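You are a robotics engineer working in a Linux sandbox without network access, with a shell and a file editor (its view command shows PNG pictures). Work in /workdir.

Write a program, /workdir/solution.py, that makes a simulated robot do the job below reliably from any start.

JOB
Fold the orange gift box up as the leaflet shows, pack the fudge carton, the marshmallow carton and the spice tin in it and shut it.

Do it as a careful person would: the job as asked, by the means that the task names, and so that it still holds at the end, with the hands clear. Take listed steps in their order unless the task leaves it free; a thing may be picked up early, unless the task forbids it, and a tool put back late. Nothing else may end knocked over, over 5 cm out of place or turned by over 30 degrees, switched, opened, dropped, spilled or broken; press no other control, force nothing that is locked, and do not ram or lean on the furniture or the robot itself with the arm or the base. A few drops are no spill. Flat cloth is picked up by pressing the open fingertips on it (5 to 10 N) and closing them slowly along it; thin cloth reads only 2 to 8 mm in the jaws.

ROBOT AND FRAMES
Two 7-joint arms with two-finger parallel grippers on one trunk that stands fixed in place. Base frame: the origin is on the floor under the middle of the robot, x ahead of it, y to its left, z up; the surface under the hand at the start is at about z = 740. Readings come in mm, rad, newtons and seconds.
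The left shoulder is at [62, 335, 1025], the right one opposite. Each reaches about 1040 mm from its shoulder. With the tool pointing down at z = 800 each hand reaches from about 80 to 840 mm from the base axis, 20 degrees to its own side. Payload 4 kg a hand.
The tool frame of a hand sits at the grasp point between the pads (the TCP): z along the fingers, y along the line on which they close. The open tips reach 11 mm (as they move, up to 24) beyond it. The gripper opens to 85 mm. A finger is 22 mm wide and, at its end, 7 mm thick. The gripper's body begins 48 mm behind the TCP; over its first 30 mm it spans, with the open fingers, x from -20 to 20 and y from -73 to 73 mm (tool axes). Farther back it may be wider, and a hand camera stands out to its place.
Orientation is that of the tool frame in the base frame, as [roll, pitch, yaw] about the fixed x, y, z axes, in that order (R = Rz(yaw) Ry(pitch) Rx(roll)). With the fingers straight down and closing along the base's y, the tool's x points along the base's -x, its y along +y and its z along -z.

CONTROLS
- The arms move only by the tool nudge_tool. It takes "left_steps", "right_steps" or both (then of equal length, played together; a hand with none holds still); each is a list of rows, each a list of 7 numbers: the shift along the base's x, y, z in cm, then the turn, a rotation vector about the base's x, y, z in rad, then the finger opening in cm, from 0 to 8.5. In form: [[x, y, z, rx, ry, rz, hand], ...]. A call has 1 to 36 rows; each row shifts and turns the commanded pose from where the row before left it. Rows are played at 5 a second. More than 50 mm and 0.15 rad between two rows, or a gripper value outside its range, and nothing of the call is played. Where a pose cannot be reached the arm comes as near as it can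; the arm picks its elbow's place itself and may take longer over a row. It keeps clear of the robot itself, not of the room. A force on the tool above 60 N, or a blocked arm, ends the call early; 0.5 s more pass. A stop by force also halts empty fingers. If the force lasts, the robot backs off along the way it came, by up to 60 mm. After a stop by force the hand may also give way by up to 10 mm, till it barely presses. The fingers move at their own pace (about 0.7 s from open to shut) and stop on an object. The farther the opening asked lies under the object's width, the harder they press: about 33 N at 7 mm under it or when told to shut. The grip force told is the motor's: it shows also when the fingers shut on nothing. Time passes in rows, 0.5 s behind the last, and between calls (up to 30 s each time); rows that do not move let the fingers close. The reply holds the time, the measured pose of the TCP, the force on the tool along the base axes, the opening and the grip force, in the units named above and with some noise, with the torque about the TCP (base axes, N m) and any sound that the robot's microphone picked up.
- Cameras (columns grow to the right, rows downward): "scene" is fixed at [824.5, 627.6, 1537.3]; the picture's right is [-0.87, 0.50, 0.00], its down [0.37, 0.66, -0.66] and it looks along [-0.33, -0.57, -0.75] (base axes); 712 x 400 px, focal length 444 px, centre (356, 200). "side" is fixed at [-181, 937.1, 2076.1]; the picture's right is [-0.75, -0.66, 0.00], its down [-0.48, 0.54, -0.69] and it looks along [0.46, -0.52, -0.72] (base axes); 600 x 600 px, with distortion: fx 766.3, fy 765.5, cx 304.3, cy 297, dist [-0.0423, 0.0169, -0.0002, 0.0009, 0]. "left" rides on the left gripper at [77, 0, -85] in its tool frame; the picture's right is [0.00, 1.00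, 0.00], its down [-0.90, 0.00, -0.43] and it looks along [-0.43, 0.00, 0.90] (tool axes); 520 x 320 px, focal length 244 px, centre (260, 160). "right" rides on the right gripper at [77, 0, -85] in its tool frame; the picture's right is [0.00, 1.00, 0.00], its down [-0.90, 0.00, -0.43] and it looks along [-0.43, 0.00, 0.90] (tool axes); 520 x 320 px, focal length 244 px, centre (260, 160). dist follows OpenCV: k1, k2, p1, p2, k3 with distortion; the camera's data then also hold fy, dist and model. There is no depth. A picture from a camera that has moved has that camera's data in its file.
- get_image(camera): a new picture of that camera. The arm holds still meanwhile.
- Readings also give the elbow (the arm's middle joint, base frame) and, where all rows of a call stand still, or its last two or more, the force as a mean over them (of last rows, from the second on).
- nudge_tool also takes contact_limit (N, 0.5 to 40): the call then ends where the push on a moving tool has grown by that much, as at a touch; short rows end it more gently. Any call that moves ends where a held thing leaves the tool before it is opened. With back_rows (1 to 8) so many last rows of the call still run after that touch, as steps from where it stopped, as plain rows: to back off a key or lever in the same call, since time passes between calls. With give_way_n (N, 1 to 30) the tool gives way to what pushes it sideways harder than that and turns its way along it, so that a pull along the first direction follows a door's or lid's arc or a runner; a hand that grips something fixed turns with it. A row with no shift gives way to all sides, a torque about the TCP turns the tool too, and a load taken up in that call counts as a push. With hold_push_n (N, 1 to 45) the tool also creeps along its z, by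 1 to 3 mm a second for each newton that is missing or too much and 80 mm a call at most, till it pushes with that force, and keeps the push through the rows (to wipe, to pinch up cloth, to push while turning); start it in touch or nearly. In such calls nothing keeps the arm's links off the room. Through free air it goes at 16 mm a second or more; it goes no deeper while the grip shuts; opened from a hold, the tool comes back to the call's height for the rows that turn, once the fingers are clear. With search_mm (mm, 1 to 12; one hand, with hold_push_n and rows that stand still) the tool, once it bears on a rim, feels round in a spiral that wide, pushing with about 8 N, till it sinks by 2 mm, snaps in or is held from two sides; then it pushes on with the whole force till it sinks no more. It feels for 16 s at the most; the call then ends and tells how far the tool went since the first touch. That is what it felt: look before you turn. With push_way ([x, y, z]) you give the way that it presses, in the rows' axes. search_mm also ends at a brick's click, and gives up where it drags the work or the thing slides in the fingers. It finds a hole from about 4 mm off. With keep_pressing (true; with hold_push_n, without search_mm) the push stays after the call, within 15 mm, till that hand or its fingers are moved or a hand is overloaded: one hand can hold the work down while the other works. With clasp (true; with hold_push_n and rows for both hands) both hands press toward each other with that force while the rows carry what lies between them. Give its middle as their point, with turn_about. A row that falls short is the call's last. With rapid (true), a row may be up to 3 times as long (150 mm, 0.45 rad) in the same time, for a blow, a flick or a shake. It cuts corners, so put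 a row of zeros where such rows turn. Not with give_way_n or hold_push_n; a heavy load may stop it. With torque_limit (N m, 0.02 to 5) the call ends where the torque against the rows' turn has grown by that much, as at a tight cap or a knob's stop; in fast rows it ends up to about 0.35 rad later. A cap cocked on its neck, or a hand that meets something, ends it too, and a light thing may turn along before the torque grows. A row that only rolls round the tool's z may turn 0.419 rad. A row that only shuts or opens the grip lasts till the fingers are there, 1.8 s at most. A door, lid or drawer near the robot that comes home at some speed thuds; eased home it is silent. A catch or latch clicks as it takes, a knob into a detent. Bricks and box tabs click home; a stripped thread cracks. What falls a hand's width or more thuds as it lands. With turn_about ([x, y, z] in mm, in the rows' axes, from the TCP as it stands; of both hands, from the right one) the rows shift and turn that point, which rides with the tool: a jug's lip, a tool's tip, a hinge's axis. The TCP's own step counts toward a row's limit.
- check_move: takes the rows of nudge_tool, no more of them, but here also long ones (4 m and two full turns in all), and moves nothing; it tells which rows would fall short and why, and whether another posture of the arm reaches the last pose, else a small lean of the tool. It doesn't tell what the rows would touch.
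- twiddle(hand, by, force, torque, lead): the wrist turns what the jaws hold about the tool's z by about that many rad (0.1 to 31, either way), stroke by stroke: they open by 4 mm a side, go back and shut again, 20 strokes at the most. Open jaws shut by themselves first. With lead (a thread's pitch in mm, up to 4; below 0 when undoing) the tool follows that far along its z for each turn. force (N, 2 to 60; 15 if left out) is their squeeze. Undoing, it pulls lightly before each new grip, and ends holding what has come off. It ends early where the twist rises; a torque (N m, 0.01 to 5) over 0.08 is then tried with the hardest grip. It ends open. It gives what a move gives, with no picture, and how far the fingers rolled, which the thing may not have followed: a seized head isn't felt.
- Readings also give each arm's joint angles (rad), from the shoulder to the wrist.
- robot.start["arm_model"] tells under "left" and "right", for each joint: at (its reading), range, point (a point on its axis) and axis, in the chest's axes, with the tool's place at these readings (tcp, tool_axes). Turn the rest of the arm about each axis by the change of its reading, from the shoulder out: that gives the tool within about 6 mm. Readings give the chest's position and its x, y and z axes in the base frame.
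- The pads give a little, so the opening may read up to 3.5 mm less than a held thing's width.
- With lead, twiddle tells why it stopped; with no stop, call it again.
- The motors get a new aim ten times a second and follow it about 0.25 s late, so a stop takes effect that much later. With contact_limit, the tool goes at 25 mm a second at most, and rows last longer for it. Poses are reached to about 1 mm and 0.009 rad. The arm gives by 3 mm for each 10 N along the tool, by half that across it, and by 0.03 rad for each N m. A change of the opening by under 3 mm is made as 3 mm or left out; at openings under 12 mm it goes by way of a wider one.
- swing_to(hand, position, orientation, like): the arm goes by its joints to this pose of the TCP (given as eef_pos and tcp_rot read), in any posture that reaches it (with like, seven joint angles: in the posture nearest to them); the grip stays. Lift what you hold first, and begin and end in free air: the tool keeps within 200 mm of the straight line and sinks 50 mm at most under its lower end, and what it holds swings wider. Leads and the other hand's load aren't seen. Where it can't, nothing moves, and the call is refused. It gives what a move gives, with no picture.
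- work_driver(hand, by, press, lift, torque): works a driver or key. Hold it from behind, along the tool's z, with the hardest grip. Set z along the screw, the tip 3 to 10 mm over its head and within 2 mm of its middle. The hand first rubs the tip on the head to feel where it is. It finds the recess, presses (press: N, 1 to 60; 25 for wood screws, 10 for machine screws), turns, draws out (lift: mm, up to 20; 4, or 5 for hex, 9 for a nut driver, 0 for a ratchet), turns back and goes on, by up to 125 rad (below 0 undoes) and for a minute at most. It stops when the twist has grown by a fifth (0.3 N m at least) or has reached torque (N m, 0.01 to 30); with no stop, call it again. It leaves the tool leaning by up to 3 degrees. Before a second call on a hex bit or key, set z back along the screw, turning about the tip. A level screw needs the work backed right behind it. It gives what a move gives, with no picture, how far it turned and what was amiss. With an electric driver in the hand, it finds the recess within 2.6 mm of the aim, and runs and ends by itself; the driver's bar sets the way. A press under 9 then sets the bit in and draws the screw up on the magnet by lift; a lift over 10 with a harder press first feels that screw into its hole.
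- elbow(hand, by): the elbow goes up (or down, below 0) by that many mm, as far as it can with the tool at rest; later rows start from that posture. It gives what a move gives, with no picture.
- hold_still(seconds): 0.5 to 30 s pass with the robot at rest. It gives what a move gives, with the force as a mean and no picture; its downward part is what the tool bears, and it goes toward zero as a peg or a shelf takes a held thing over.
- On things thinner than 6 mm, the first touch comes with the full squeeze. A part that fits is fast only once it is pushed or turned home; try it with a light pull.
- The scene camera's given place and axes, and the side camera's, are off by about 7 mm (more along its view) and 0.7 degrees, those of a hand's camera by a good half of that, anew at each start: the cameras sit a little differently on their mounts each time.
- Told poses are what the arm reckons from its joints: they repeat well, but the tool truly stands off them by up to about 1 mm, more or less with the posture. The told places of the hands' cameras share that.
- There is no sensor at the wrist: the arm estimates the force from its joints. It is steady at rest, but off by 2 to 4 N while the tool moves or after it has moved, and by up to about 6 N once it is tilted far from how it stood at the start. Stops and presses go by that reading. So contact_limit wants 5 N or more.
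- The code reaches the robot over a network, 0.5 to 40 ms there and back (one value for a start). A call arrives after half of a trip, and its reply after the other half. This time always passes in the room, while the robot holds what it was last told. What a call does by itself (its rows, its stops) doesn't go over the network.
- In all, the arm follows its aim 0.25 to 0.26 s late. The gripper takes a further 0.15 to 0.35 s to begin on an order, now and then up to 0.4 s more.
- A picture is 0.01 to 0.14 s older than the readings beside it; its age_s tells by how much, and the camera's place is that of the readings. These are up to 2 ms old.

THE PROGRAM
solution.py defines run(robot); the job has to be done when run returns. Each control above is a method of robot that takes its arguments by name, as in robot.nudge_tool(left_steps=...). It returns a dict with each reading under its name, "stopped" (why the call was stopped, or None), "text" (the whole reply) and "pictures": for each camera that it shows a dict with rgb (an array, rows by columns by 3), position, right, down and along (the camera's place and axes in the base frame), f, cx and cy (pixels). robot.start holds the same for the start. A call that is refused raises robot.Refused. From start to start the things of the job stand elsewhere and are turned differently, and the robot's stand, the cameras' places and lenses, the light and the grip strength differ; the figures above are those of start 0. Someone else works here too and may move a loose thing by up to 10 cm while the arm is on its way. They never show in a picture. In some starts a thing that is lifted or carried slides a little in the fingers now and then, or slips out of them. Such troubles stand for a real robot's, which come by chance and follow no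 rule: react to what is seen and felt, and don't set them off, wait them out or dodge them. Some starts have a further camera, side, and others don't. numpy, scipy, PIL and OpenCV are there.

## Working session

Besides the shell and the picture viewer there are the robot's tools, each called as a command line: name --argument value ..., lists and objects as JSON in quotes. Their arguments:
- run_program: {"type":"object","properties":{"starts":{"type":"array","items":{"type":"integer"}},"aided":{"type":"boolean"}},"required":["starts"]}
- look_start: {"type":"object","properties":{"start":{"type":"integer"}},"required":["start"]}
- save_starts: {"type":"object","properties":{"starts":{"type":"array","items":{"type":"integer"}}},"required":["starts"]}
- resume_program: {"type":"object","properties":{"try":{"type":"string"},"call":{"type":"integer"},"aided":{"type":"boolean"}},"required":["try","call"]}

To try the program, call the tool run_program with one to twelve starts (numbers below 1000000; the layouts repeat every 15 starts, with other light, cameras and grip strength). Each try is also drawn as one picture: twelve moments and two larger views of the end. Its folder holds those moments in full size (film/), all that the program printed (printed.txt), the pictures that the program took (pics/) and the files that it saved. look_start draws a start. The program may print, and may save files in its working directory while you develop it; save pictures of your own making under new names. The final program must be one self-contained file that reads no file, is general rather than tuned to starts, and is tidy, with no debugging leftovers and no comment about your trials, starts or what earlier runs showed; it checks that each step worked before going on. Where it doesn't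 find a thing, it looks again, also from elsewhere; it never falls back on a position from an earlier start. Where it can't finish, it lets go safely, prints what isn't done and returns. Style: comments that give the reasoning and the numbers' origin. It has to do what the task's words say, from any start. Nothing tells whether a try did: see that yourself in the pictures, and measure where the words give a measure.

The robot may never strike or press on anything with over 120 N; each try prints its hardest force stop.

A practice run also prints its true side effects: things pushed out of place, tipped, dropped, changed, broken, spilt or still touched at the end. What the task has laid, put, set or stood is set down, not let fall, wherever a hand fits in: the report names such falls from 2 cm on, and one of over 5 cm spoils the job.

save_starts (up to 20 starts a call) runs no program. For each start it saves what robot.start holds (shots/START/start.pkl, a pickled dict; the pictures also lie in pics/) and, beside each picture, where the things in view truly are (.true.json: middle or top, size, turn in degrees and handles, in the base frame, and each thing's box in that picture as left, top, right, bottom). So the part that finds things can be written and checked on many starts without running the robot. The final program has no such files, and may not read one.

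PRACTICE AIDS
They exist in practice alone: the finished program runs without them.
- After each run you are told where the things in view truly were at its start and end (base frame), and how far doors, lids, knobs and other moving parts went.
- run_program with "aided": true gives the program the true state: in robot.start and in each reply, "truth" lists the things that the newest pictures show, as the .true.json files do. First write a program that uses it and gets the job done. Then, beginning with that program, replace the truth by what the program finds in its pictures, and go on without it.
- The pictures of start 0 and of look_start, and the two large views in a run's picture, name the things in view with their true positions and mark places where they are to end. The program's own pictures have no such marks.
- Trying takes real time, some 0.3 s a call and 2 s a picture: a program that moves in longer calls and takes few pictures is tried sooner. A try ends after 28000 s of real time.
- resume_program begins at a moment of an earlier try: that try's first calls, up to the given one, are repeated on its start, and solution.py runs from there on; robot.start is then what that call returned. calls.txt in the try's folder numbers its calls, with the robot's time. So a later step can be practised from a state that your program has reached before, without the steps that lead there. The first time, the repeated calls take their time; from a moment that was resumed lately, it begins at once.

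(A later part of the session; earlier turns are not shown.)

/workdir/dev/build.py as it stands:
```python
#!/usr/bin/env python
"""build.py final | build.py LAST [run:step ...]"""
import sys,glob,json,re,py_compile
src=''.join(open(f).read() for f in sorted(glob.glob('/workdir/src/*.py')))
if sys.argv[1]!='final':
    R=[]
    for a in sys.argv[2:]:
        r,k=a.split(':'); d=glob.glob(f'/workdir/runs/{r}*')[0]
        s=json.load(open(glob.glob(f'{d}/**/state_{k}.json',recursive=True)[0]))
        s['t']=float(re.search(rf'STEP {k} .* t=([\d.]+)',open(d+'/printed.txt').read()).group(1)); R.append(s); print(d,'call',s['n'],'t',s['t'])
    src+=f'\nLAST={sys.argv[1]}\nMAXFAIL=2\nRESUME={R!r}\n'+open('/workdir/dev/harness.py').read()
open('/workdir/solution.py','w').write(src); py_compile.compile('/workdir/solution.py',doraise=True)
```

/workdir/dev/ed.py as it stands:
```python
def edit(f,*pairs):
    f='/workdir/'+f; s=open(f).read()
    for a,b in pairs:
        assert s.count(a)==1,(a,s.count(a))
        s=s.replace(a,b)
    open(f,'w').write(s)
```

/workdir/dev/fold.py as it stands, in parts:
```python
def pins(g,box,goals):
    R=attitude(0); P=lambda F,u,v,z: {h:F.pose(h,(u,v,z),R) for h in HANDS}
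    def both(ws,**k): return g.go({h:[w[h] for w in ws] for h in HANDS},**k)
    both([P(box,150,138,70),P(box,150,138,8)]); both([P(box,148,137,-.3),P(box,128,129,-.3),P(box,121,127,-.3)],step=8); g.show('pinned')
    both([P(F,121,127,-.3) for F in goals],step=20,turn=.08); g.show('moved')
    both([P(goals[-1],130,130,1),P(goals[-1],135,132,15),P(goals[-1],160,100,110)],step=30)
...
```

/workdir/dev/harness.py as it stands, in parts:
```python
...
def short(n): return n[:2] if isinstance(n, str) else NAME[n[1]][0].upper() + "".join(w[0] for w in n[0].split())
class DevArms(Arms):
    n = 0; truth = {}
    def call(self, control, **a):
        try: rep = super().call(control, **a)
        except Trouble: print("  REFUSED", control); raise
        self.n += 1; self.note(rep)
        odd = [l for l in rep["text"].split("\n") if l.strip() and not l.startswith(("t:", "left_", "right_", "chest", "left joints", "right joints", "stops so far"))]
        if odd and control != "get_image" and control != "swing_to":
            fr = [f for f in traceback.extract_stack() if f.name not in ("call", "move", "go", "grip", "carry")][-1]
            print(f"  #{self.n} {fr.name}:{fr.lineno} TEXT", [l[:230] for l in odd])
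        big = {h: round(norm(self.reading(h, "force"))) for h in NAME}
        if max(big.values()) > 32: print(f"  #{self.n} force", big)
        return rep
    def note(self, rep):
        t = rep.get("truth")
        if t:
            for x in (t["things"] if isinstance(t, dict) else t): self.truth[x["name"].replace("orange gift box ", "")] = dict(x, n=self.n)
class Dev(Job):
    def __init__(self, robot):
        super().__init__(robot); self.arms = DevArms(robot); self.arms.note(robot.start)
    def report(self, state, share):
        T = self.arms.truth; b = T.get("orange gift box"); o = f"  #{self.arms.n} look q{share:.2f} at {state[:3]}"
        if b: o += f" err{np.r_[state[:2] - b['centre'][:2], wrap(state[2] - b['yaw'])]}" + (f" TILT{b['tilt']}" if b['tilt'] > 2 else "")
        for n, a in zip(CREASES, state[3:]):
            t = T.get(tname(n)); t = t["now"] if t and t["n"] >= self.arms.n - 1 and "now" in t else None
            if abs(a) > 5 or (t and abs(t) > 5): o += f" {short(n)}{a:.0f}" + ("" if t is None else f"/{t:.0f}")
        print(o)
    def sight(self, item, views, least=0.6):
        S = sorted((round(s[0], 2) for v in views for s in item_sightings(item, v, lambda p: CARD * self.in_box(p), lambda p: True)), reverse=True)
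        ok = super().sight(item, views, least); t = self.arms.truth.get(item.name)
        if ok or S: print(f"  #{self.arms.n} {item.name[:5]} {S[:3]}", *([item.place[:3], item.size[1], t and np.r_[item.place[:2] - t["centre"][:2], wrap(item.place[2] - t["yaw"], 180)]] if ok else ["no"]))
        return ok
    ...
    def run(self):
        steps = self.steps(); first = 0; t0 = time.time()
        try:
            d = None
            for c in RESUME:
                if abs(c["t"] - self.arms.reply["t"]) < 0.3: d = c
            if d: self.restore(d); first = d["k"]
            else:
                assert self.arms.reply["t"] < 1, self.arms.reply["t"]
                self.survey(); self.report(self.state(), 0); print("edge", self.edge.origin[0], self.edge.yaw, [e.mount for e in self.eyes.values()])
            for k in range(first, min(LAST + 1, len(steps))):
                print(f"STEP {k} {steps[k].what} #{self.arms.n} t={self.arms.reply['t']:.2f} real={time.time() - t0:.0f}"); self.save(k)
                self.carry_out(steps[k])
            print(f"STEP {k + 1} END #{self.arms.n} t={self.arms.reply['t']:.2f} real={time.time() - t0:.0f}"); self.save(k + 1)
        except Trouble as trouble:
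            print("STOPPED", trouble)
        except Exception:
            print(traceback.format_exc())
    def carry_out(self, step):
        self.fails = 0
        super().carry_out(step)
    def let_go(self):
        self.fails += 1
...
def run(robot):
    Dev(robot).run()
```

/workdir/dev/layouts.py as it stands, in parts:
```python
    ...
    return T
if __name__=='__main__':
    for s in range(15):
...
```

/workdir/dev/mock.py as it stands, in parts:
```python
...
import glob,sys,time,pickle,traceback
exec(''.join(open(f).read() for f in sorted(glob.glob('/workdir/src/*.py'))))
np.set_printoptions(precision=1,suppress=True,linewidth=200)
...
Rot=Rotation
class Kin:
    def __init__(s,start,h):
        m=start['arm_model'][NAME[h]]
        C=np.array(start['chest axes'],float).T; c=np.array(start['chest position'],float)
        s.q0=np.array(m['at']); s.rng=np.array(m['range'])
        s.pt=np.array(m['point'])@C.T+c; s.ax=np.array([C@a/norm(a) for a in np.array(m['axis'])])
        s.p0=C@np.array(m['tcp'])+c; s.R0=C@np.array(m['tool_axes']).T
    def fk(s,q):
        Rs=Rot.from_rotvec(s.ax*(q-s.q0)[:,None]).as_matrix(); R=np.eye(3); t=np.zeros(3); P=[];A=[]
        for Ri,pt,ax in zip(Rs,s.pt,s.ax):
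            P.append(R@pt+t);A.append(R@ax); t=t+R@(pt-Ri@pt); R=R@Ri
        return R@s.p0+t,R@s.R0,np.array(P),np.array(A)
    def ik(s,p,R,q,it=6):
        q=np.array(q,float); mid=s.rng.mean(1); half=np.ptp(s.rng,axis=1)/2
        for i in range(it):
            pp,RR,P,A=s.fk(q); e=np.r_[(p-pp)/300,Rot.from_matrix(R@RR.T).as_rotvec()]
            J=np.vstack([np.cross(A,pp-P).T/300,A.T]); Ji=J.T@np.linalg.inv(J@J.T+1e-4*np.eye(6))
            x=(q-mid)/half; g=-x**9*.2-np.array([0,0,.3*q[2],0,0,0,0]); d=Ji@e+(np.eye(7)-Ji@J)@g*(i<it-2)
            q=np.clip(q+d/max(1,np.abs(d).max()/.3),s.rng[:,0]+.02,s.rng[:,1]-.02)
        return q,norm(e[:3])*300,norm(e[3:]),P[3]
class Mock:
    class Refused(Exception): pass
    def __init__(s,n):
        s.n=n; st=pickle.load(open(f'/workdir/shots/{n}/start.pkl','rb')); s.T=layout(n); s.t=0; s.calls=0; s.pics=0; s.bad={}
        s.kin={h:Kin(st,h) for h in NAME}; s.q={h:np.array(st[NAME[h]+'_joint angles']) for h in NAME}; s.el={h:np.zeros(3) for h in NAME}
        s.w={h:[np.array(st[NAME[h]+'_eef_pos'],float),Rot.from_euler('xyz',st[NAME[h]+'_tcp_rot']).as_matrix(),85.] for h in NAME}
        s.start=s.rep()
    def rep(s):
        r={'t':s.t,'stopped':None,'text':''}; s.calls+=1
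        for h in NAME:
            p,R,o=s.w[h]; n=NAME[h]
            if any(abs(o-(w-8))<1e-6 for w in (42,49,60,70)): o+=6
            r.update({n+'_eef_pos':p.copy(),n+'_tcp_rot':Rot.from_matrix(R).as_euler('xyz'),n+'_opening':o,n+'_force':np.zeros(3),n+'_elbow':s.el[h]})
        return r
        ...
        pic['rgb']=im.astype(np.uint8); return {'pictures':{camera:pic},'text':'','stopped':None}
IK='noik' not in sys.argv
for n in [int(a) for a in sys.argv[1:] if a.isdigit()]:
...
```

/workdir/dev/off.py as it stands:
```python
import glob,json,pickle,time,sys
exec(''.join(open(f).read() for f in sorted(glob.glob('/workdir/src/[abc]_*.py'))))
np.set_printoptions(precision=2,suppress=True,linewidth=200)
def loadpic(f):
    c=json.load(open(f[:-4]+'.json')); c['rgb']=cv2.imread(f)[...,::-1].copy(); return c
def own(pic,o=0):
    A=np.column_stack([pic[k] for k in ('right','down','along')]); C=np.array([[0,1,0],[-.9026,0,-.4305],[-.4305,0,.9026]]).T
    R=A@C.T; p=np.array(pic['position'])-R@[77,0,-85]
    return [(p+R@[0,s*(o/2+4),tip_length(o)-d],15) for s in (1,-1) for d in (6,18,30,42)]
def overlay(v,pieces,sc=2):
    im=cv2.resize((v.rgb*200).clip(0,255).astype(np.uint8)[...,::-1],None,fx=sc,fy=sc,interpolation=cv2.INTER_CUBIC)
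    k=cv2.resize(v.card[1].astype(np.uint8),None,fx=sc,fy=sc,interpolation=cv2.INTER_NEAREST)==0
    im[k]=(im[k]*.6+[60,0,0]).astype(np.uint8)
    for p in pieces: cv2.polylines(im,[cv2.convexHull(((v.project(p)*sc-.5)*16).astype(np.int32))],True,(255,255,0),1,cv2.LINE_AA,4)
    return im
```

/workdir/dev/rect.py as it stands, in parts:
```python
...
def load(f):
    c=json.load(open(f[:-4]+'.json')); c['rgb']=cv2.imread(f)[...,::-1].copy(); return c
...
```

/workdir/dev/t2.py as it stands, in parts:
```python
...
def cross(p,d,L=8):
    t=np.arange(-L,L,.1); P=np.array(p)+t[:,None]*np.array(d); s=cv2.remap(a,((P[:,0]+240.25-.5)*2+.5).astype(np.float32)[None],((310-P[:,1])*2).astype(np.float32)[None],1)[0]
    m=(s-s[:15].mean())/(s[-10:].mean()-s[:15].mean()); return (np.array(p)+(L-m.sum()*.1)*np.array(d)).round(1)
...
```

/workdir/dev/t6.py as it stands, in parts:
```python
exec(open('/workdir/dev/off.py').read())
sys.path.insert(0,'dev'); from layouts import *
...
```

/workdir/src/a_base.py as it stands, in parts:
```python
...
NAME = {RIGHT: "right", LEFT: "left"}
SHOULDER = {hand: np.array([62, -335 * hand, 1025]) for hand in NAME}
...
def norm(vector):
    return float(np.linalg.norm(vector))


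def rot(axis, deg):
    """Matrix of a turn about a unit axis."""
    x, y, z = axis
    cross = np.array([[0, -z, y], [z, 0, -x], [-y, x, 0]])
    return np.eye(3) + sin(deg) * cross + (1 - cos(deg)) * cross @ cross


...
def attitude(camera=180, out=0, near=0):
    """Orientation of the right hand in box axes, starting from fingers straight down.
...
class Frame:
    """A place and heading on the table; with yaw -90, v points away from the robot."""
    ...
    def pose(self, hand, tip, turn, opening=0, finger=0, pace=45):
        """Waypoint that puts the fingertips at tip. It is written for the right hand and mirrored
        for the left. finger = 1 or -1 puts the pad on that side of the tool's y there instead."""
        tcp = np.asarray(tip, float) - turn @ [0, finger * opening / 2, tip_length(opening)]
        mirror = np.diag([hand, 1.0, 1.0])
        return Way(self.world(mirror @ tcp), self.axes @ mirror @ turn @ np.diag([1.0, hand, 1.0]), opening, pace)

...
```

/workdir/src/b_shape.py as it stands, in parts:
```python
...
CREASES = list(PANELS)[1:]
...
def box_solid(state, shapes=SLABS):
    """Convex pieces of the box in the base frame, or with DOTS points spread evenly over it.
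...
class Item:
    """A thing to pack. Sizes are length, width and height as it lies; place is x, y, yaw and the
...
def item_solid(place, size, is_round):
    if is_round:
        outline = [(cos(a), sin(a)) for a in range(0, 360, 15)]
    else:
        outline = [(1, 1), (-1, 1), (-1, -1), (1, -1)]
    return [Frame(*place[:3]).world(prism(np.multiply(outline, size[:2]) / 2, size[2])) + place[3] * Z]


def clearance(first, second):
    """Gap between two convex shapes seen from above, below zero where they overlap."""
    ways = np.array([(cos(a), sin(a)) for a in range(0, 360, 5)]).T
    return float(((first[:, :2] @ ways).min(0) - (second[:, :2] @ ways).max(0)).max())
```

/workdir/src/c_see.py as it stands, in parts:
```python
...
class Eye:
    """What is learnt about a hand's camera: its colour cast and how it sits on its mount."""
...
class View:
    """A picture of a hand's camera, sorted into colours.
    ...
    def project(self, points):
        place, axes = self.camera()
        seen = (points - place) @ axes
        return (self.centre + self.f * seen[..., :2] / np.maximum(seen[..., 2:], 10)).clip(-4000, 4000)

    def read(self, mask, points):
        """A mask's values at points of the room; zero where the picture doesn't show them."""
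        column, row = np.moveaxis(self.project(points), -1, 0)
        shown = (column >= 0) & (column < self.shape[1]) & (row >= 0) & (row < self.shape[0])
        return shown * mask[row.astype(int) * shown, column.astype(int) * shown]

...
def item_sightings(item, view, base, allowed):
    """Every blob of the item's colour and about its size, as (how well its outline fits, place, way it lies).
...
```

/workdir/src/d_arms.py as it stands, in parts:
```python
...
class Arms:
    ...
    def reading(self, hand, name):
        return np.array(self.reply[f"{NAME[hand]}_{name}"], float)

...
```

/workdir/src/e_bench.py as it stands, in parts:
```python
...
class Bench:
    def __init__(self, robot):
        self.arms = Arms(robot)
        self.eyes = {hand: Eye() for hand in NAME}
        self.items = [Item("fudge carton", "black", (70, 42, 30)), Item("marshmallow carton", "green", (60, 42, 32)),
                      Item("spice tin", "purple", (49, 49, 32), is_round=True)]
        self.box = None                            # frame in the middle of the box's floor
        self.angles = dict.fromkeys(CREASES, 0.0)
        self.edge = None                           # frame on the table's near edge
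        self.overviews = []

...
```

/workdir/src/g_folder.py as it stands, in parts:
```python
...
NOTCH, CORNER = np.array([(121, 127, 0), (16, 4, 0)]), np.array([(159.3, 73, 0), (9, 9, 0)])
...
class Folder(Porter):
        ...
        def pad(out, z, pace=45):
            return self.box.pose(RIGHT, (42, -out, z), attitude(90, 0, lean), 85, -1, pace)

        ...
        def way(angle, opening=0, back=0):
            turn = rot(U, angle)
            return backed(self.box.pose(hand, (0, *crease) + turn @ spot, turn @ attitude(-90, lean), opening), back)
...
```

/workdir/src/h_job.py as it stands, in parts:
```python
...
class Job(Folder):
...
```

View /workdir/runs/040_start3/film.png

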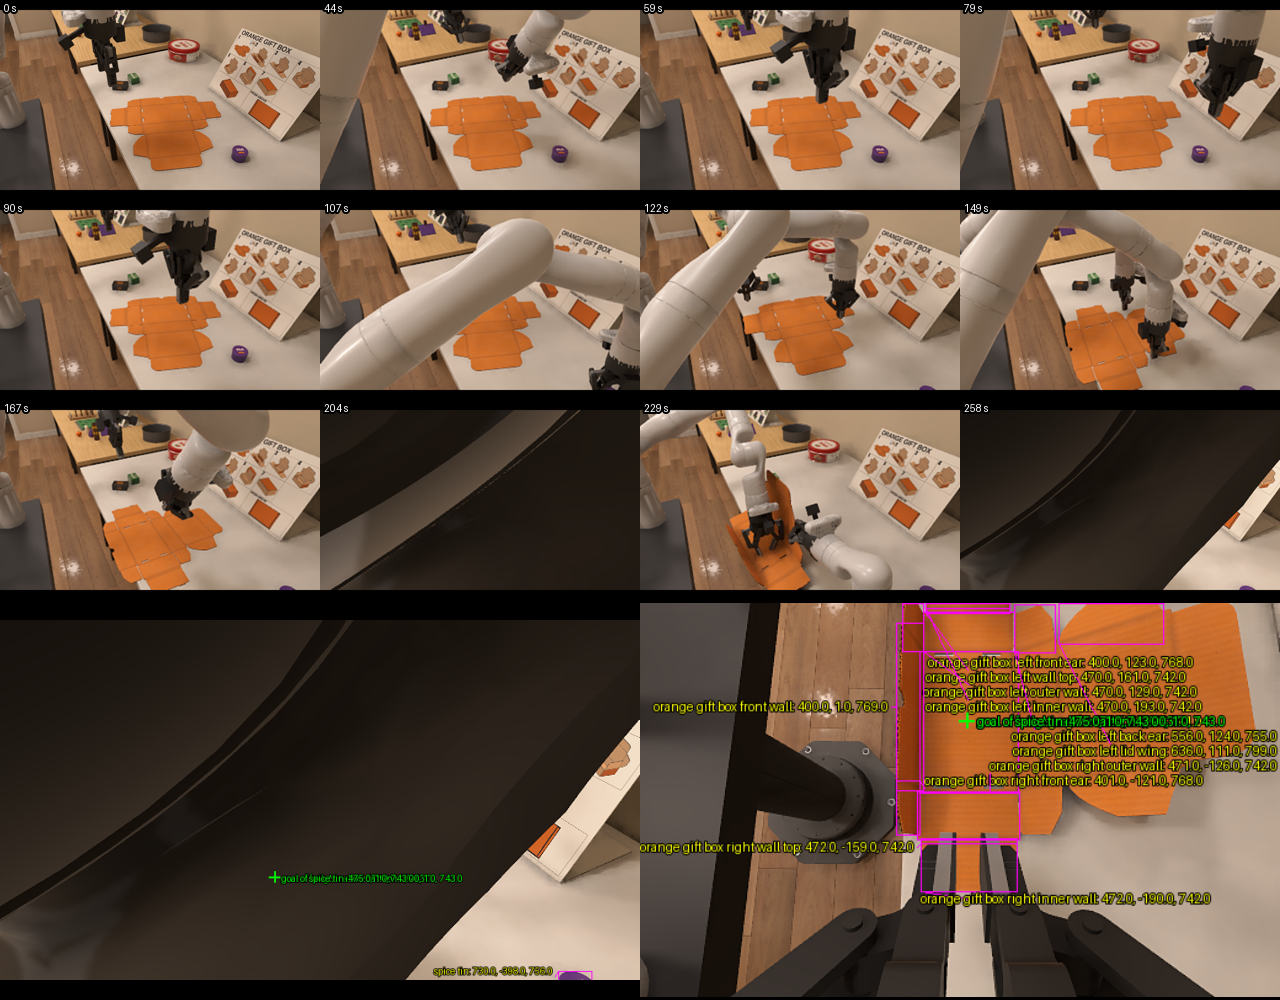

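```bash
cd /workdir; cat > dev/kin.py <<'EOF'
import glob,sys,pickle
exec(''.join(open(f).read() for f in sorted(glob.glob('/workdir/src/*.py'))))
np.set_printoptions(precision=2,suppress=True,linewidth=200)
src=open('/workdir/dev/mock.py').read(); Rot=Rotation
exec(src[src.index('class Kin'):src.index('class Mock')])
ST=pickle.load(open('/workdir/shots/0/start.pkl','rb')); K={h:Kin(ST,h) for h in NAME}
def swivel_ik(h,way,sw,q0=None):
    """unlimited IK with the elbow swivelled by sw degrees (positive = outward) from straight up"""
    k=K[h]; q=np.array([0,.3,0,1.6,0,1.3,1.5] if q0 is None else q0,float); S=SHOULDER[h]; W=way.position-310*way.turn[:,2]
    a=(W-S)/norm(W-S); up=Z-a*(a@Z); up/=norm(up); n=np.cross(a,rot(a,h*sw)@up)
    def err(q):
        p,R,P,A=k.fk(q); return np.r_[(way.position-p)/300,Rot.from_matrix(way.turn@R.T).as_rotvec(),-(P[3]-S)@n/300]
    for i in range(40):
        e=err(q)
        if norm(e)<1e-4: break
        J=np.array([(e-err(q+1e-4*np.eye(7)[j]))/1e-4 for j in range(7)]).T
        d=np.linalg.solve(J.T@J+1e-4*np.eye(7),J.T@e); q+=d/max(1,abs(d).max()/.4)
    return q,norm(e)
def table(h,way,sws=(-60,-45,-30,-15,0,15,30,45,60)):
    q0,_=swivel_ik(h,way,0); out={0:q0}
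    for sg in (1,-1):
        q=q0
        for s in sorted((s for s in sws if s*sg>0),key=abs): q,e=swivel_ik(h,way,s,q); out[s]=q
    return {s:out[s] for s in sorted(out)}
if __name__=='__main__':
    print(K[1].rng.T, K[-1].rng.T)
    B=Frame(470,0)
    for nm,w in [('retreat',lambda h:B.pose(h,(230,-20,150),attitude(170,25))),('post150',lambda h:B.pose(h,(170,0,246),attitude(150,35))),('ears',lambda h:B.pose(h,(150,0,24),attitude(175,40))),('hold',lambda h:B.pose(h,(25,0,0),attitude(175,15)))]:
        for h in (1,-1):
            print(nm,h)
            for s,q in table(h,w(h),(-40,-20,0,20,40)).items(): print('   ',s,q)
EOF
python dev/kin.py
```

```text
[[-3.05 -2.2  -3.05  0.03 -3.05 -2.04 -3.05]
 [ 3.05  2.2   3.05  2.53  3.05  2.04  3.05]] [[-3.05 -2.2  -3.05  0.03 -3.05 -2.04 -3.05]
 [ 3.05  2.2   3.05  2.53  3.05  2.04  3.05]]
retreat 1
    -40 [ 0.69  0.67  1.23  1.96 -1.02  1.41  3.93]
    -20 [ 0.44  0.48  0.76  1.95 -0.84  1.14  3.73]
    0 [-0.09  0.41  0.02  1.93 -0.56  0.93  3.45]
    20 [-0.6   0.51 -0.69  1.92 -0.17  0.82  3.06]
    40 [-0.84  0.71 -1.14  1.91  0.28  0.83  2.62]
retreat -1
    -40 [ 0.7   0.67  1.23  1.96 -1.02  1.41  3.93]
    -20 [ 0.44  0.48  0.76  1.95 -0.84  1.14  3.73]
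    0 [-0.09  0.41  0.02  1.94 -0.56  0.93  3.45]
    20 [-0.6   0.51 -0.69  1.92 -0.17  0.82  3.06]
    40 [-0.84  0.71 -1.14  1.91  0.28  0.83  2.62]
post150 1
    -40 [ 0.75  0.61  1.3   1.8  -1.07  1.66  3.4 ]
    -20 [ 0.51  0.42  0.82  1.79 -0.9   1.4   3.24]
    0 [-0.06  0.34  0.02  1.77 -0.67  1.18  3.01]
    20 [-0.61  0.45 -0.75  1.75 -0.36  1.03  2.72]
    40 [-0.83  0.65 -1.21  1.74  0.01  0.97  2.37]
post150 -1
    -40 [ 0.75  0.61  1.3   1.8  -1.07  1.66  3.4 ]
    -20 [ 0.51  0.42  0.82  1.79 -0.9   1.4   3.24]
    0 [-0.06  0.34  0.02  1.77 -0.67  1.18  3.01]
    20 [-0.61  0.45 -0.75  1.75 -0.36  1.03  2.72]
    40 [-0.83  0.65 -1.21  1.74  0.01  0.97  2.37]
ears 1
    -40 [ 0.49  1.    0.88  2.01 -1.46  1.44  4.33]
    -20 [ 0.25  0.86  0.49  2.   -1.33  1.11  4.27]
    0 [-0.07  0.81  0.02  1.99 -1.13  0.81  4.14]
    20 [-0.39  0.87 -0.44  1.97 -0.76  0.54  3.84]
    40 [-0.62  1.03 -0.83  1.96 -0.03  0.4   3.17]
ears -1
    -40 [ 0.49  1.    0.89  2.01 -1.46  1.44  4.33]
    -20 [ 0.25  0.86  0.49  2.   -1.33  1.11  4.27]
    0 [-0.07  0.81  0.02  1.99 -1.13  0.81  4.14]
    20 [-0.39  0.87 -0.44  1.97 -0.76  0.54  3.84]
    40 [-0.62  1.03 -0.83  1.96 -0.03  0.4   3.17]
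hold 1
    -40 [ 1.05  0.96  0.91  1.82 -1.27  1.    3.57]
    -20 [ 0.81  0.82  0.5   1.81 -1.    0.72  3.4 ]
    0 [ 0.5   0.77  0.02  1.79 -0.52  0.51  3.02]
    20 [ 0.19  0.84 -0.46  1.78  0.23  0.46  2.36]
    40 [-0.03  0.99 -0.86  1.77  0.85  0.62  1.85]
hold -1
    -40 [ 1.05  0.96  0.91  1.82 -1.27  1.    3.57]
    -20 [ 0.81  0.82  0.5   1.81 -1.    0.72  3.4 ]
    0 [ 0.5   0.77  0.02  1.79 -0.52  0.51  3.02]
    20 [ 0.19  0.84 -0.46  1.78  0.23  0.46  2.36]
    40 [-0.03  0.99 -0.86  1.77  0.85  0.62  1.85]
```

```bash
cd /workdir; python - <<'EOF'
import sys; sys.path.insert(0,'dev'); from ed import edit
edit('dev/harness.py',
('''        odd = [l for l in rep["text"].split("\\n") if l.strip() and not l.startswith(("t:", "left_", "right_", "chest", "left joints", "right joints", "stops so far"))]
        if odd and control != "get_image" and control != "swing_to":
            fr = [f for f in traceback.extract_stack() if f.name not in ("call", "move", "go", "grip", "carry")][-1]
            print(f"  #{self.n} {fr.name}:{fr.lineno} TEXT", [l[:230] for l in odd])
        big = {h: round(norm(self.reading(h, "force"))) for h in NAME}
        if max(big.values()) > 32: print(f"  #{self.n} force", big)
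''','''        odd = [l for l in rep["text"].split("\\n") if l.strip() and not l.startswith(("t:", "left_", "right_", "chest", "left joints", "right joints", "stops so far"))]
        fr = [f for f in traceback.extract_stack() if f.name not in ("call", "move", "go", "grip", "carry", "wait", "swing")][-1]
        if odd and control != "get_image":
            log(f"  #{self.n} {fr.name}:{fr.lineno} TEXT", [l[:230] for l in odd])
        big = {h: round(norm(self.reading(h, "force"))) for h in NAME}
        if max(big.values()) > 32: log(f"  #{self.n} force", big)
        if control != "get_image":
            JL.append(dict(n=self.n, t=rep["t"], fn=fr.name, line=fr.lineno, control=control, args=a, q={h: self.reading(h, "joint angles").tolist() for h in NAME},
                           el={h: self.reading(h, "elbow").tolist() for h in NAME}, f={h: self.reading(h, "force").tolist() for h in NAME},
                           p={h: self.reading(h, "eef_pos").tolist() for h in NAME}, r={h: self.reading(h, "tcp_rot").tolist() for h in NAME},
                           o={h: float(self.reading(h, "opening")) for h in NAME}))
'''),
('class DevArms(Arms):','''JL = []; LOG = []; _print = print
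def log(*a): LOG.append(" ".join(map(str, a)))
def print(*a): log(*a); _print(*a)
class DevArms(Arms):'''),
('        print(o)\n','        log(o)\n'),
('S = sorted((round(s[0], 2)','S = sorted((round(float(s[0]), 2)'),
('if ok or S: print(','if ok or S: log('),
('print(f"STEP {k} {steps','log(f"STEP {k} {steps'),
('print("edge"','log("edge"'),
('''            print(traceback.format_exc())
''','''            print(traceback.format_exc())
        open("log.txt", "w").write("\\n".join(LOG) + "\\n"); json.dump(JL, open("joints.json", "w"))
'''))
edit('dev/build.py',("open(d+'/printed.txt').read()","open(d+'/printed.txt').read()+''.join(open(f).read() for f in glob.glob(d+'/log.txt'))"))
EOF
cat > dev/t8.py <<'EOF'
import sys; sys.argv=['x']
src=open('/workdir/dev/mock.py').read(); exec(src[:src.index("IK='noik'")]); IK=True
def ik(s,p,R,q,it=6):
    q=np.array(q,float)
    for i in range(it+3):
        pp,RR,P,A=s.fk(q); e=np.r_[(p-pp)/300,Rot.from_matrix(R@RR.T).as_rotvec()]
        J=np.vstack([np.cross(A,pp-P).T/300,A.T]); 
        for _ in range(3):
            d=J.T@np.linalg.solve(J@J.T+1e-4*np.eye(6),e); bad=((q+d>s.rng[:,1]-.02)&(d>0)&(q>s.rng[:,1]-.03))|((q+d<s.rng[:,0]+.02)&(d<0)&(q<s.rng[:,0]+.03))
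            if not bad.any(): break
            J[:,bad]=0
        q=np.clip(q+d/max(1,np.abs(d).max()/.3),s.rng[:,0]+.02,s.rng[:,1]-.02)
    return q,norm(e[:3])*300,norm(e[3:]),P[3]
Kin.ik=ik
old=Mock.nudge_tool
def nt(s,**a):
    r=old(s,**a); fr=[f for f in traceback.extract_stack() if f.name not in ('call','move','go','grip','carry','nt')][-1]
    if fr.name=='ears': raise SystemExit
    print(s.calls,fr.name,s.q[-1].round(1),s.q[1].round(1)); return r
Mock.nudge_tool=nt
r=Mock(7); r.job=Job(r); r.job.run()
EOF
python dev/t8.py | awk 'NR%2==0' | tail -45
```

```text
5 overview [ 0.4  0.6  0.1  1.2 -0.1  1.4 -0.2] [ 0.4  0.6  0.1  1.2 -0.1  1.4 -0.2]
7 take [ 0.   0.6 -0.4  1.7  0.3  0.9  1.7] [-0.1  0.6  0.4  1.3 -0.8  1.5 -1. ]
9 take [ 0.1  0.7 -0.3  1.8  0.4  0.6  1.6] [-0.1  0.6  0.4  1.3 -0.8  1.5 -1. ]
11 take [ 0.1  0.7 -0.4  1.8  0.3  0.8  1.6] [-0.1  0.6  0.4  1.3 -0.8  1.5 -1. ]
13 set_down [-0.3  0.7 -0.3  1.9  0.4  0.6  1.9] [-0.1  0.6  0.4  1.3 -0.8  1.5 -1. ]
15 park [-0.4  0.5 -0.5  1.8  0.3  0.9  2. ] [-0.1  0.6  0.4  1.3 -0.8  1.5 -1. ]
17 take [ 0.3  0.9  0.   1.3 -0.   1.   0.2] [-0.1  0.6  0.4  1.3 -0.8  1.5 -1. ]
19 take [ 0.3  0.9  0.   1.3 -0.   0.9  0.2] [-0.1  0.6  0.4  1.3 -0.8  1.5 -1. ]
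21 park [-0.   0.9  0.   1.4 -0.   0.9  0.6] [-0.1  0.6  0.4  1.3 -0.8  1.5 -1. ]
23 set_down [-0.   0.9  0.   1.4 -0.   0.8  0.6] [-0.1  0.6  0.4  1.3 -0.8  1.5 -1. ]
25 look [-0.   0.6 -0.3  1.4 -0.5  1.1  0.5] [-0.1  0.6  0.4  1.3 -0.8  1.5 -1. ]
27 slide_blank [ 0.5  0.9 -0.   1.4  0.   0.9  0.2] [-0.2  0.7 -0.3  1.8  0.3  0.6  2.1]
29 slide_blank [ 0.4  1.  -0.2  1.1  0.2  1.   0.9] [ 0.6  0.6  0.   2.4 -0.1  0.2  1.1]
31 look [-0.4  0.5 -0.8  1.7 -0.3  0.9  1.5] [-0.4  0.4 -0.1  1.7 -0.6  1.3  2.1]
33 slide_blank [ 1.2  0.7  0.3  1.9 -0.3  0.6 -2.2] [ 0.3  0.9  0.1  1.3 -0.1  0.9  1.4]
35 slide_blank [ 0.3  0.7 -0.2  1.9  0.3  0.5 -0.7] [ 0.9  0.6  0.4  2.4 -0.8  0.3  0.2]
37 look [-0.8  0.2 -0.8  2.  -0.6  1.   0.3] [ 0.6  0.2  0.8  2.1 -0.8  1.2  0.6]
39 look [ 0.   0.8 -0.6  1.8 -0.3  0.7 -0.3] [ 0.5  0.1  0.6  2.1 -0.7  1.2  2.1]
41 front_wall [ 0.1  1.  -0.5  1.8 -0.3  0.5 -0.2] [ 1.1  0.6  0.   2.3  1.7  0.5 -1.2]
44 lift_off [ 0.   0.8 -0.6  1.8 -0.3  0.8 -0.3] [-0.   0.1  0.1  2.1 -0.7  1.1  2. ]
46 shift [ 0.7  0.6 -0.8  2.1  1.   0.8 -0.6] [-0.   0.1  0.1  2.1 -0.7  1.1  2. ]
48 shift [ 0.7  0.7 -0.7  2.1  1.2  0.8 -0.7] [-0.   0.1  0.1  2.1 -0.7  1.1  2. ]
50 shift [ 0.9  0.7 -0.7  2.2  1.2  0.8 -0.9] [-0.   0.1  0.1  2.1 -0.7  1.1  2. ]
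52 shift [ 0.8  0.4 -0.9  2.1  0.8  1.  -0.6] [-0.   0.1  0.1  2.1 -0.7  1.1  2. ]
54 poise [ 0.6  0.5 -0.3  2.1 -0.3  0.3  1. ] [-0.   0.   0.1  2.2 -0.7  1.1  2.1]
56 lift_back [ 0.6  0.7 -0.4  2.2 -0.3  0.1  1.1] [-0.3  1.1  0.   1.8 -1.2  1.2  2.9]
58 lift_back [ 0.9  0.7 -0.2  2.3 -0.4 -0.3  1. ] [-0.2  1.1 -0.   1.8 -1.3  1.1  2.9]
60 lift_back [ 0.5  0.8 -0.4  2.2 -0.2  0.   1. ] [-0.6  1.  -0.5  2.2 -1.2  0.9  3. ]
63 lift_off [ 0.5  0.5 -0.4  2.1 -0.3  0.4  1. ] [-0.2  0.5  0.   1.9 -0.7  1.   1.5]
65 shift [-0.9 -0.7 -1.9  2.2 -0.7  0.6  1. ] [-0.1  0.  -0.   2.2 -0.7  1.1  1.3]
67 shift [-1.1 -0.8 -2.1  2.2 -0.8  0.5  1.1] [-0.2  0.  -0.   2.2 -0.7  1.1  2.1]
69 shift [-1.7 -0.8 -2.3  2.  -0.8  0.5  1.5] [-0.2  0.  -0.   2.2 -0.7  1.1  2.1]
71 shift [-1.4 -0.7 -2.   1.9 -0.6  0.7  1.2] [-0.2  0.  -0.   2.2 -0.7  1.1  2.1]
73 poise [ 0.4  0.6 -0.2  1.7 -0.2  0.7  2.7] [ 0.2  0.4  0.4  1.8 -0.8  1.3 -1.1]
75 hold_floor [ 0.4  0.8 -0.2  1.8 -0.2  0.4  2.7] [ 0.2  0.4  0.4  1.8 -0.8  1.3 -1.1]
77 back_wall [ 0.4  0.8 -0.2  1.8 -0.2  0.4  2.7] [ 0.2  1.2  0.4  1.  -0.9  1.7 -1.4]
79 back_wall [-0.6  0.5 -0.7  1.9 -0.1  0.8  3. ] [ 0.2  1.2  0.4  1.  -0.9  1.7 -1.4]
82 back_wall [-0.6  0.5 -0.7  1.9 -0.1  0.8  3. ] [ 0.1  0.9  0.2  1.5 -0.9  1.1 -1. ]
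84 back_wall [-0.6  0.5 -0.7  1.9 -0.1  0.8  3. ] [ 0.   0.8  0.3  1.4 -0.8  1.5 -1.1]
86 poise [ 0.2  0.7 -0.5  1.7  0.1  0.6  2.4] [-0.3  0.4 -0.4  1.8 -0.5  1.1  2.9]
88 hold_floor [ 0.2  0.8 -0.4  1.8  0.2  0.4  2.4] [-0.3  0.4 -0.4  1.8 -0.5  1.1  2.9]
```

```bash
cd /workdir; for s in 7 8 12; do grep -A14 "STEP 1" runs/040_start$s/printed.txt | grep -E "look|STEP" | cut -c1-100; done
cat > dev/t9.py <<'EOF'
import glob
exec(''.join(open(f).read() for f in sorted(glob.glob('/workdir/src/*.py'))))
np.set_printoptions(precision=1,suppress=True,linewidth=200)
P=[p[:len(p)//2,:2] for p in box_solid([0]*(3+len(CREASES)))]
tip=np.array([(7,11),(-7,11),(-7,-11),(7,-11)])
def gap(c): return min(clearance(c+tip,p) if clearance(c+tip,p)>clearance(p,c+tip) else clearance(p,c+tip) for p in P)
sc=5; im=np.full((230*sc,200*sc,3),255,np.uint8)
T=lambda p:((np.asarray(p)-[40,0])*[sc,-sc]+[0,230*sc]).astype(np.int32)
for p in P: cv2.fillPoly(im,[T(p)],(50,130,230)); cv2.polylines(im,[T(p)],True,(0,0,0))
for c in (NOTCH,CORNER):
    cv2.polylines(im,[T(c[0,:2]+tip)],True,(255,0,0)); cv2.polylines(im,[T(c[0,:2]+c[1,:2]+tip)],True,(0,160,0)); print(gap(c[0,:2]))
cv2.imwrite('pics/pins.png',im[60*sc:200*sc])
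EOF
python dev/t9.py
```

```text
STEP 1 raise the front wall #34 t=65.70 real=117
  #37 look q0.92 at [ 570.1 -130.    47.7] err[ 0.1  1.  -0.3]
  #44 look q0.99 at [487.3 -96.4   2.6] err[0.3 0.6 0.6]
  #47 look q0.94 at [487.  -95.9   2.4] err[0.  1.1 0.4]
  #54 look q0.98 at [379.3   3.5 -90.4] err[ 0.3 -0.5  0.6]
  #57 look q0.97 at [379.3   3.3 -90.6] err[ 0.3 -0.7  0.4]
  #65 look q0.98 at [380.    3.2 -90.3] err[ 1.   0.2 -0.3] fr77/76
STEP 2 lift the back wall #65 t=131.60 real=257
  #68 look q0.98 at [380.4   2.9 -90.3] err[ 1.4 -0.1 -0.3] fr77/76
  #76 look q0.97 at [309.5   1.  -89.9] err[0.5 0.  0.1] fr77/76
  #79 look q0.99 at [310.    0.4 -90. ] err[ 1.  -0.6 -0. ] fr77/76
  #91 look q0.96 at [306.6   2.5 -88.2] err[-0.4 -0.5 -0.2] fr76 ba36 Rw5/11
STEP 3 raise the back wall #91 t=173.50 real=332
  #94 look q0.98 at [307.7   2.6 -88.5] err[ 0.7 -0.4 -0.5] fr76/76 ba35/35 Rw6
STEP 1 raise the front wall #60 t=100.50 real=167
  #63 look q0.96 at [605.8 -30.8 -73.5] err[ 0.8  0.2 -0.5]
  #70 look q0.99 at [577.7   0.6 -89.2] err[-0.3  0.6 -0.2]
  #73 look q0.98 at [577.9   0.6 -89.3] err[-0.1  0.6 -0.3]
  #81 look q0.99 at [580.3   0.1 -89. ] err[ 0.3  0.1 -0. ] fr75/75
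STEP 2 lift the back wall #81 t=138.30 real=242
  #84 look q0.99 at [580.5   0.6 -89.1] err[ 0.5  0.6 -0.1] fr75/75
  #92 look q0.98 at [505.7  -0.8 -89.8] err[-0.3  0.2  0.2] fr75/75
  #95 look q0.97 at [507.   -0.1 -89.9] err[1.  0.9 0.1] fr75/75
  #107 look q0.77 at [495.4   1.3 -86.7] err[-6.6 -0.7  0.3] TILT28 fr97/72 Rw6 Lo6/0
  #110 look q0.86 at [495.9   2.1 -86.8] err[-6.1  0.1  0.2] TILT28 fr99/72 ba2/27 Rw7 Lo5/0
  #118 look q0.78 at [512.5   0.7 -89.5] err[-4.5 -0.3  0.5] TILT27 fr103/75 Rw8
  #121 look q0.98 at [513.9  -4.5 -87.4] err[-4.1  0.5  0.6] TILT21 fr98/74 ba5/26 Rw9
STEP 1 raise the front wall #38 t=66.10 real=115
  #41 look q0.95 at [ 598.8  -17.7 -165.4] err[-0.2 -0.7 -0.4]
  #48 look q0.98 at [529.9   0.2 -91. ] err[-0.1  0.2  0. ]
  #51 look q0.96 at [529.2   1.2 -90.9] err[-0.8  1.2  0.1]
  #59 look q0.98 at [531.4  -0.1 -90.5] err[-0.6 -0.1 -0.5] fr75/74
STEP 2 lift the back wall #59 t=108.80 real=203
  #62 look q0.98 at [531.1   1.  -90.6] err[-0.9  1.  -0.6] fr75/74
  #70 look q0.99 at [459.3  -0.8 -90.1] err[-0.7  0.2 -0.1] fr75/74
  #73 look q1.00 at [459.2  -0.2 -90.1] err[-0.8  0.8 -0.1] fr75/74
  #85 look q0.93 at [456.    1.2 -88.9] err[-1.   0.2  0.1] fr75 ba36 Rw4/11
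STEP 3 raise the back wall #85 t=151.60 real=280
  #88 look q0.98 at [455.8   2.2 -88.9] err[-1.2  1.2  0.1] fr75/74 ba35/35 Rw10
  #101 look q0.97 at [459.2   3.4 -90.7] err[-0.8 -0.6  0.3] fr74 ba73 Rw11/11
STEP 4 END #101 t=188.00 real=354
-0.1497602759567822
0.5
```

View /workdir/pics/pins.png

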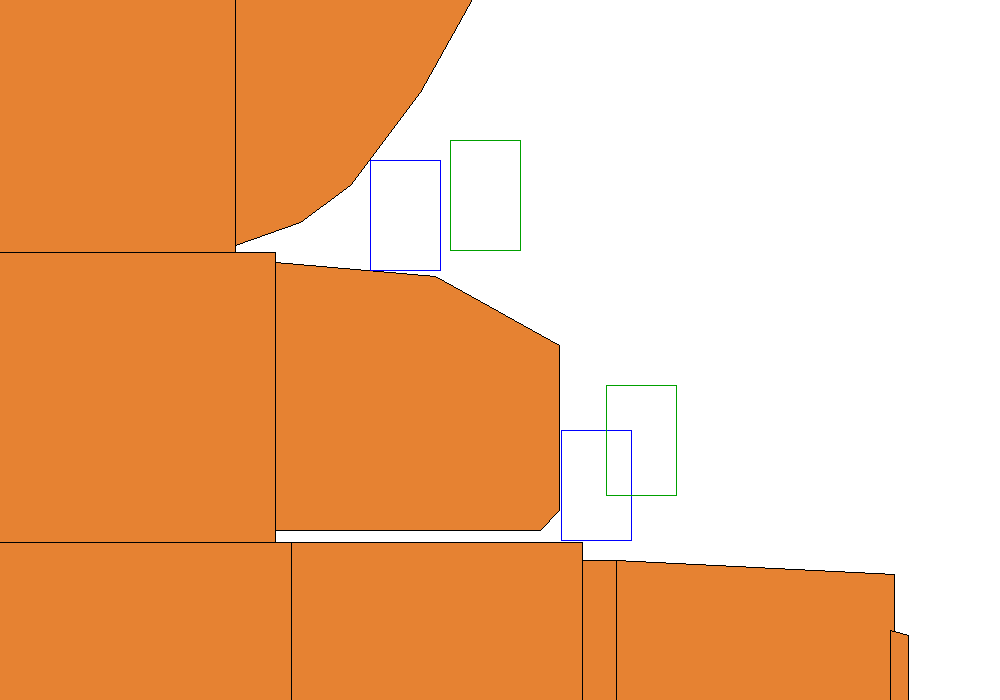

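```bash
cd /workdir; grep -n "def pins\|def drag\|def slide" -A14 dev/fold.py | grep -n "z\b\|-1" | head; cat > dev/t10.py <<'EOF'
exec(open('/workdir/dev/off.py').read())
d=sys.argv[1]; st=json.load(open(f'{d}/state_0.json')); eyes={}
for h,(w,m) in st['eyes'].items(): e=Eye(); e.white=np.float32(w); e.mount=np.array(m); eyes[NAME[int(h)]]=e
item={'f':Item("fudge carton", "black", (70, 42, 30)),'m':Item("m", "green", (60, 42, 32)),'t':Item("t", "purple", (49, 49, 32), True)}[sys.argv[2]]
at=np.array([float(sys.argv[3]),float(sys.argv[4]),755]); tiles=[]
for f in sorted(glob.glob(f'{d}/pics/*_left.png')+glob.glob(f'{d}/pics/*_right.png'))[2:int(sys.argv[5])]:
    p=loadpic(f); v=View(p,eyes[f[:-4].split('_')[-1]],own(p)); c=v.project(at).astype(int)
    if not (0<c[0]<520 and 0<c[1]<320): continue
    S=item_sightings(item,v,lambda p:0,lambda p:norm(p[:2]-at[:2])<80); s=max(S,key=lambda s:s[0],default=None)
    im=(v.rgb*200).clip(0,255).astype(np.uint8)[...,::-1]; mk=np.dstack([getattr(v,item.colour)*255,v.robot*255,v.orange*255]).astype(np.uint8)
    sc=4; col=[]
    for a in (im,mk):
        a=cv2.resize(a,None,fx=sc,fy=sc,interpolation=cv2.INTER_NEAREST)
        if s: cv2.polylines(a,[cv2.convexHull((v.project(item_solid(s[1],*s[2])[0])*sc).astype(np.int32))],True,(0,255,255),1)
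        a=np.pad(a,((140,140),(140,140),(0,0))); col.append(a[c[1]*sc+30:c[1]*sc+250,c[0]*sc+30:c[0]*sc+250].copy())
    cv2.putText(col[1],f'{f.split("/")[-1][:5]} {s and round(s[0],2)}',(2,14),0,.5,(255,255,255)); tiles.append(np.vstack(col))
tiles=tiles[:12]; tiles+=[tiles[0]*0]*(-len(tiles)%6)
cv2.imwrite('pics/items.png',np.vstack([np.hstack(tiles[i:i+6]) for i in range(0,len(tiles),6)]))
EOF
python dev/t10.py runs/040_start3 f 521 378 22
```

```text
2:2-    R=attitude(0); P=lambda F,u,v,z: {h:F.pose(h,(u,v,z),R) for h in HANDS}
6:6-    both([P(goals[-1],130,130,1),P(goals[-1],135,132,15),P(goals[-1],160,100,110)],step=30)
8:8-    P=lambda F,v,z: F.pose(h,(0,v,z),attitude(180),85)
12:12-    hold=lambda z,d=0: box.pose(-1,(-20-d,15-d,z),RL)
13:13-    def at(v,z,l): return box.pose(1,(42,v,z),attitude(-90,0,l),85,1)
14:14-    g.go({-1:[box.pose(-1,(140,60,120),attitude(90)),box.pose(-1,(120,40,110),RL)],1:[box.pose(1,(150,-60,130),attitude(-90),85)]})
15:15-    g.go({-1:[hold(40),hold(12),slow(hold(-6,2),5)],1:[at(-135,40,lean),at(-130,-12,lean),at(-130,-12,lean)]}); g.show('held')
```

View /workdir/pics/items.png

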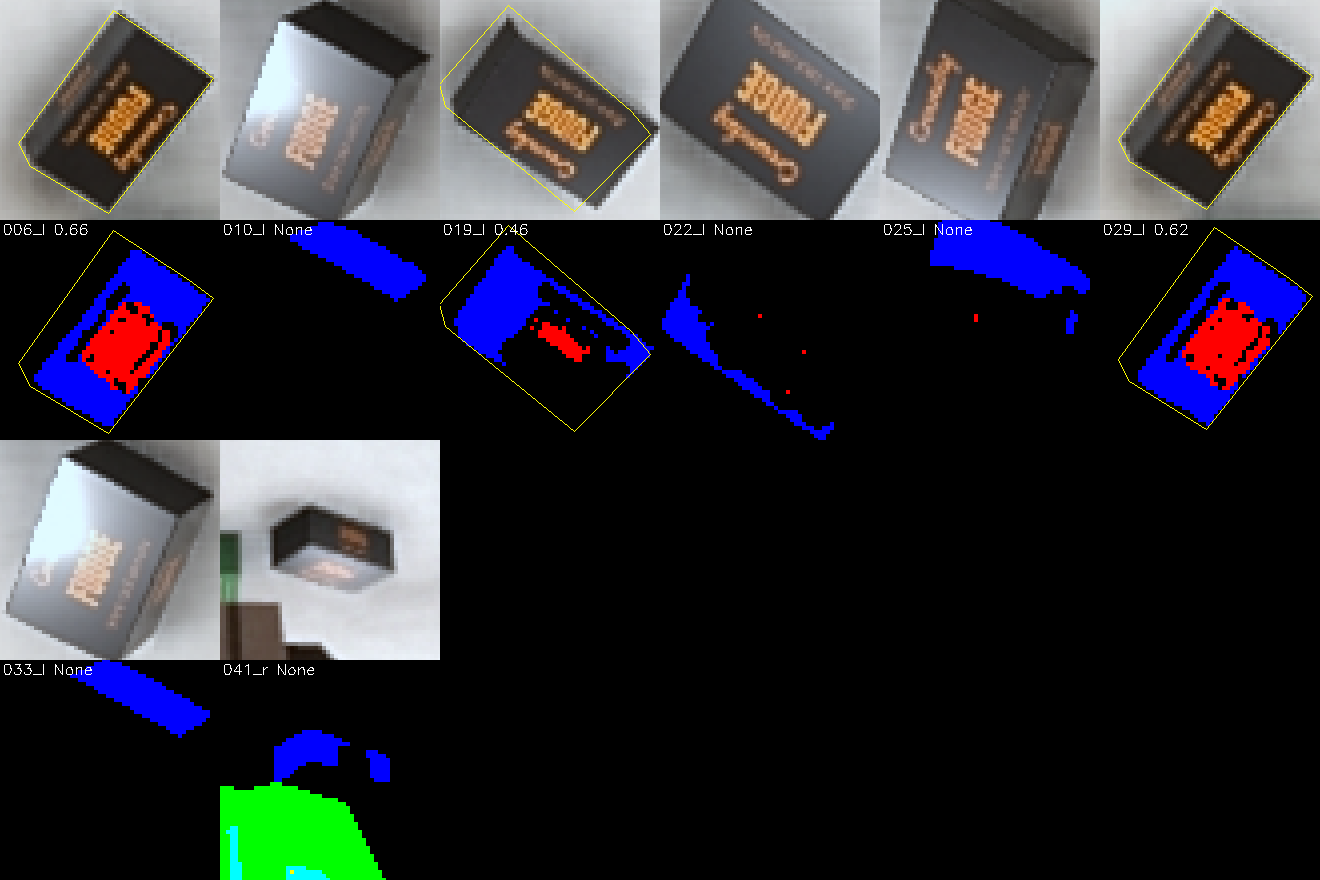

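```bash
cd /workdir; ls dev; ls -d runs/03[7-9]* runs/040*; grep -l item_sightings dev/*.py; cat dev/layouts.py; cat dev/t6.py | head -60
```

```text
build.py
col.py
core.py
e1.py
e10.py
e2.py
e3.py
e4.py
e5.py
e6.py
e7.py
e8.py
e9.py
ed.py
fold.py
fold_old.py
harness.py
kin.py
layouts.py
lib.py
m1.py
m2.py
m3.py
m4.py
m5.py
m6.py
mk.sh
mock.py
mont.py
off.py
rect.py
t1.py
t10.py
t2.py
t3.py
t4.py
t5.py
t6.py
t7.py
t8.py
t9.py
runs/037_start15
runs/037_start16
runs/037_start17
runs/037_start18
runs/037_start19
runs/037_start20
runs/037_start21
runs/037_start22
runs/038_start23
runs/038_start24
runs/038_start25
runs/038_start27
runs/039_start12
runs/039_start3
runs/039_start7
runs/039_start8
runs/040_start12
runs/040_start3
runs/040_start7
runs/040_start8
dev/harness.py
dev/t10.py
dev/t4.py
import json,glob,numpy as np
XE=[335,395,345,410,437,385,490,280,505,355,290,295,420,320,335]
def layout(s):
    T={}
    for f in glob.glob(f'/workdir/shots/{s}/pics/*.true.json'):
        d=json.load(open(f))
        for x in (d['things'] if isinstance(d,dict) else d): T[x['name']]=x
    return T
if __name__=='__main__':
    for s in range(15):
        T=layout(s); b=T['orange gift box']; c=np.array(b['centre'][:2]); a=np.radians(b['yaw']); u=np.array([np.cos(a),np.sin(a)]); v=np.array([-u[1],u[0]])
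        P=sorted([c+127*v+k*121*u for k in (1,-1)],key=lambda p:p[1])
        print(s,'xe',XE[s],c,'rel',(b['yaw']+90+180)%360-180,'pins',[p.round().tolist() for p in P],'reach',round(np.linalg.norm(P[0]-[62,-335])),round(np.linalg.norm(P[1]-[62,335])),[(k[0],T[k]['centre'][:2]) for k in ('fudge carton','marshmallow carton','spice tin') if k in T], [k for k in T if 'gift' not in k and 'carton' not in k and 'spice' not in k])
exec(open('/workdir/dev/off.py').read())
sys.path.insert(0,'dev'); from layouts import *
rows=[]
for n in map(int,sys.argv[1:]):
    d=glob.glob('runs/03[78]_start%d'%n)[0]; T=layout(n%15); b=T['orange gift box']
    eyes={'left':Eye(),'right':Eye()}; vs=[]
    for f in [f for f in sorted(glob.glob(d+'/pics/*.png')) if '/000_' not in f]:
        p=loadpic(f); vs.append(View(p,eyes[f.split('_')[-1][:-4]],own(p)))
    sights=[(v,v.card) for v in vs]; sp=np.r_[50,50,20,np.zeros(len(CREASES))]
    s,e,q=fit(box_solid,np.r_[b['centre'][:2],b['yaw'],np.zeros(len(CREASES))],sp,sights,eyes=list(eyes.values()))
    E=table_edge(vs,-30); print(n,XE[n%15],E and E.origin[0],[(lambda e: e and e.origin[0])(table_edge([v],-30)) for v in vs],[v.told_place[0].round() for v in vs])
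    ims=[]
    for v in vs[:6]:
        im=overlay(v,box_solid(s),1)
        if E:
            for y in range(-300,301,30): cv2.circle(im,tuple(v.project(E.world([y,0,0])).astype(int).tolist()),1,(0,0,255),-1)
        ims.append(im)
    while len(ims)<6: ims.append(ims[0]*0)
    rows+=[np.hstack(ims[0::2]),np.hstack(ims[1::2])]
cv2.imwrite('tmp_a.png',np.vstack(rows))
```

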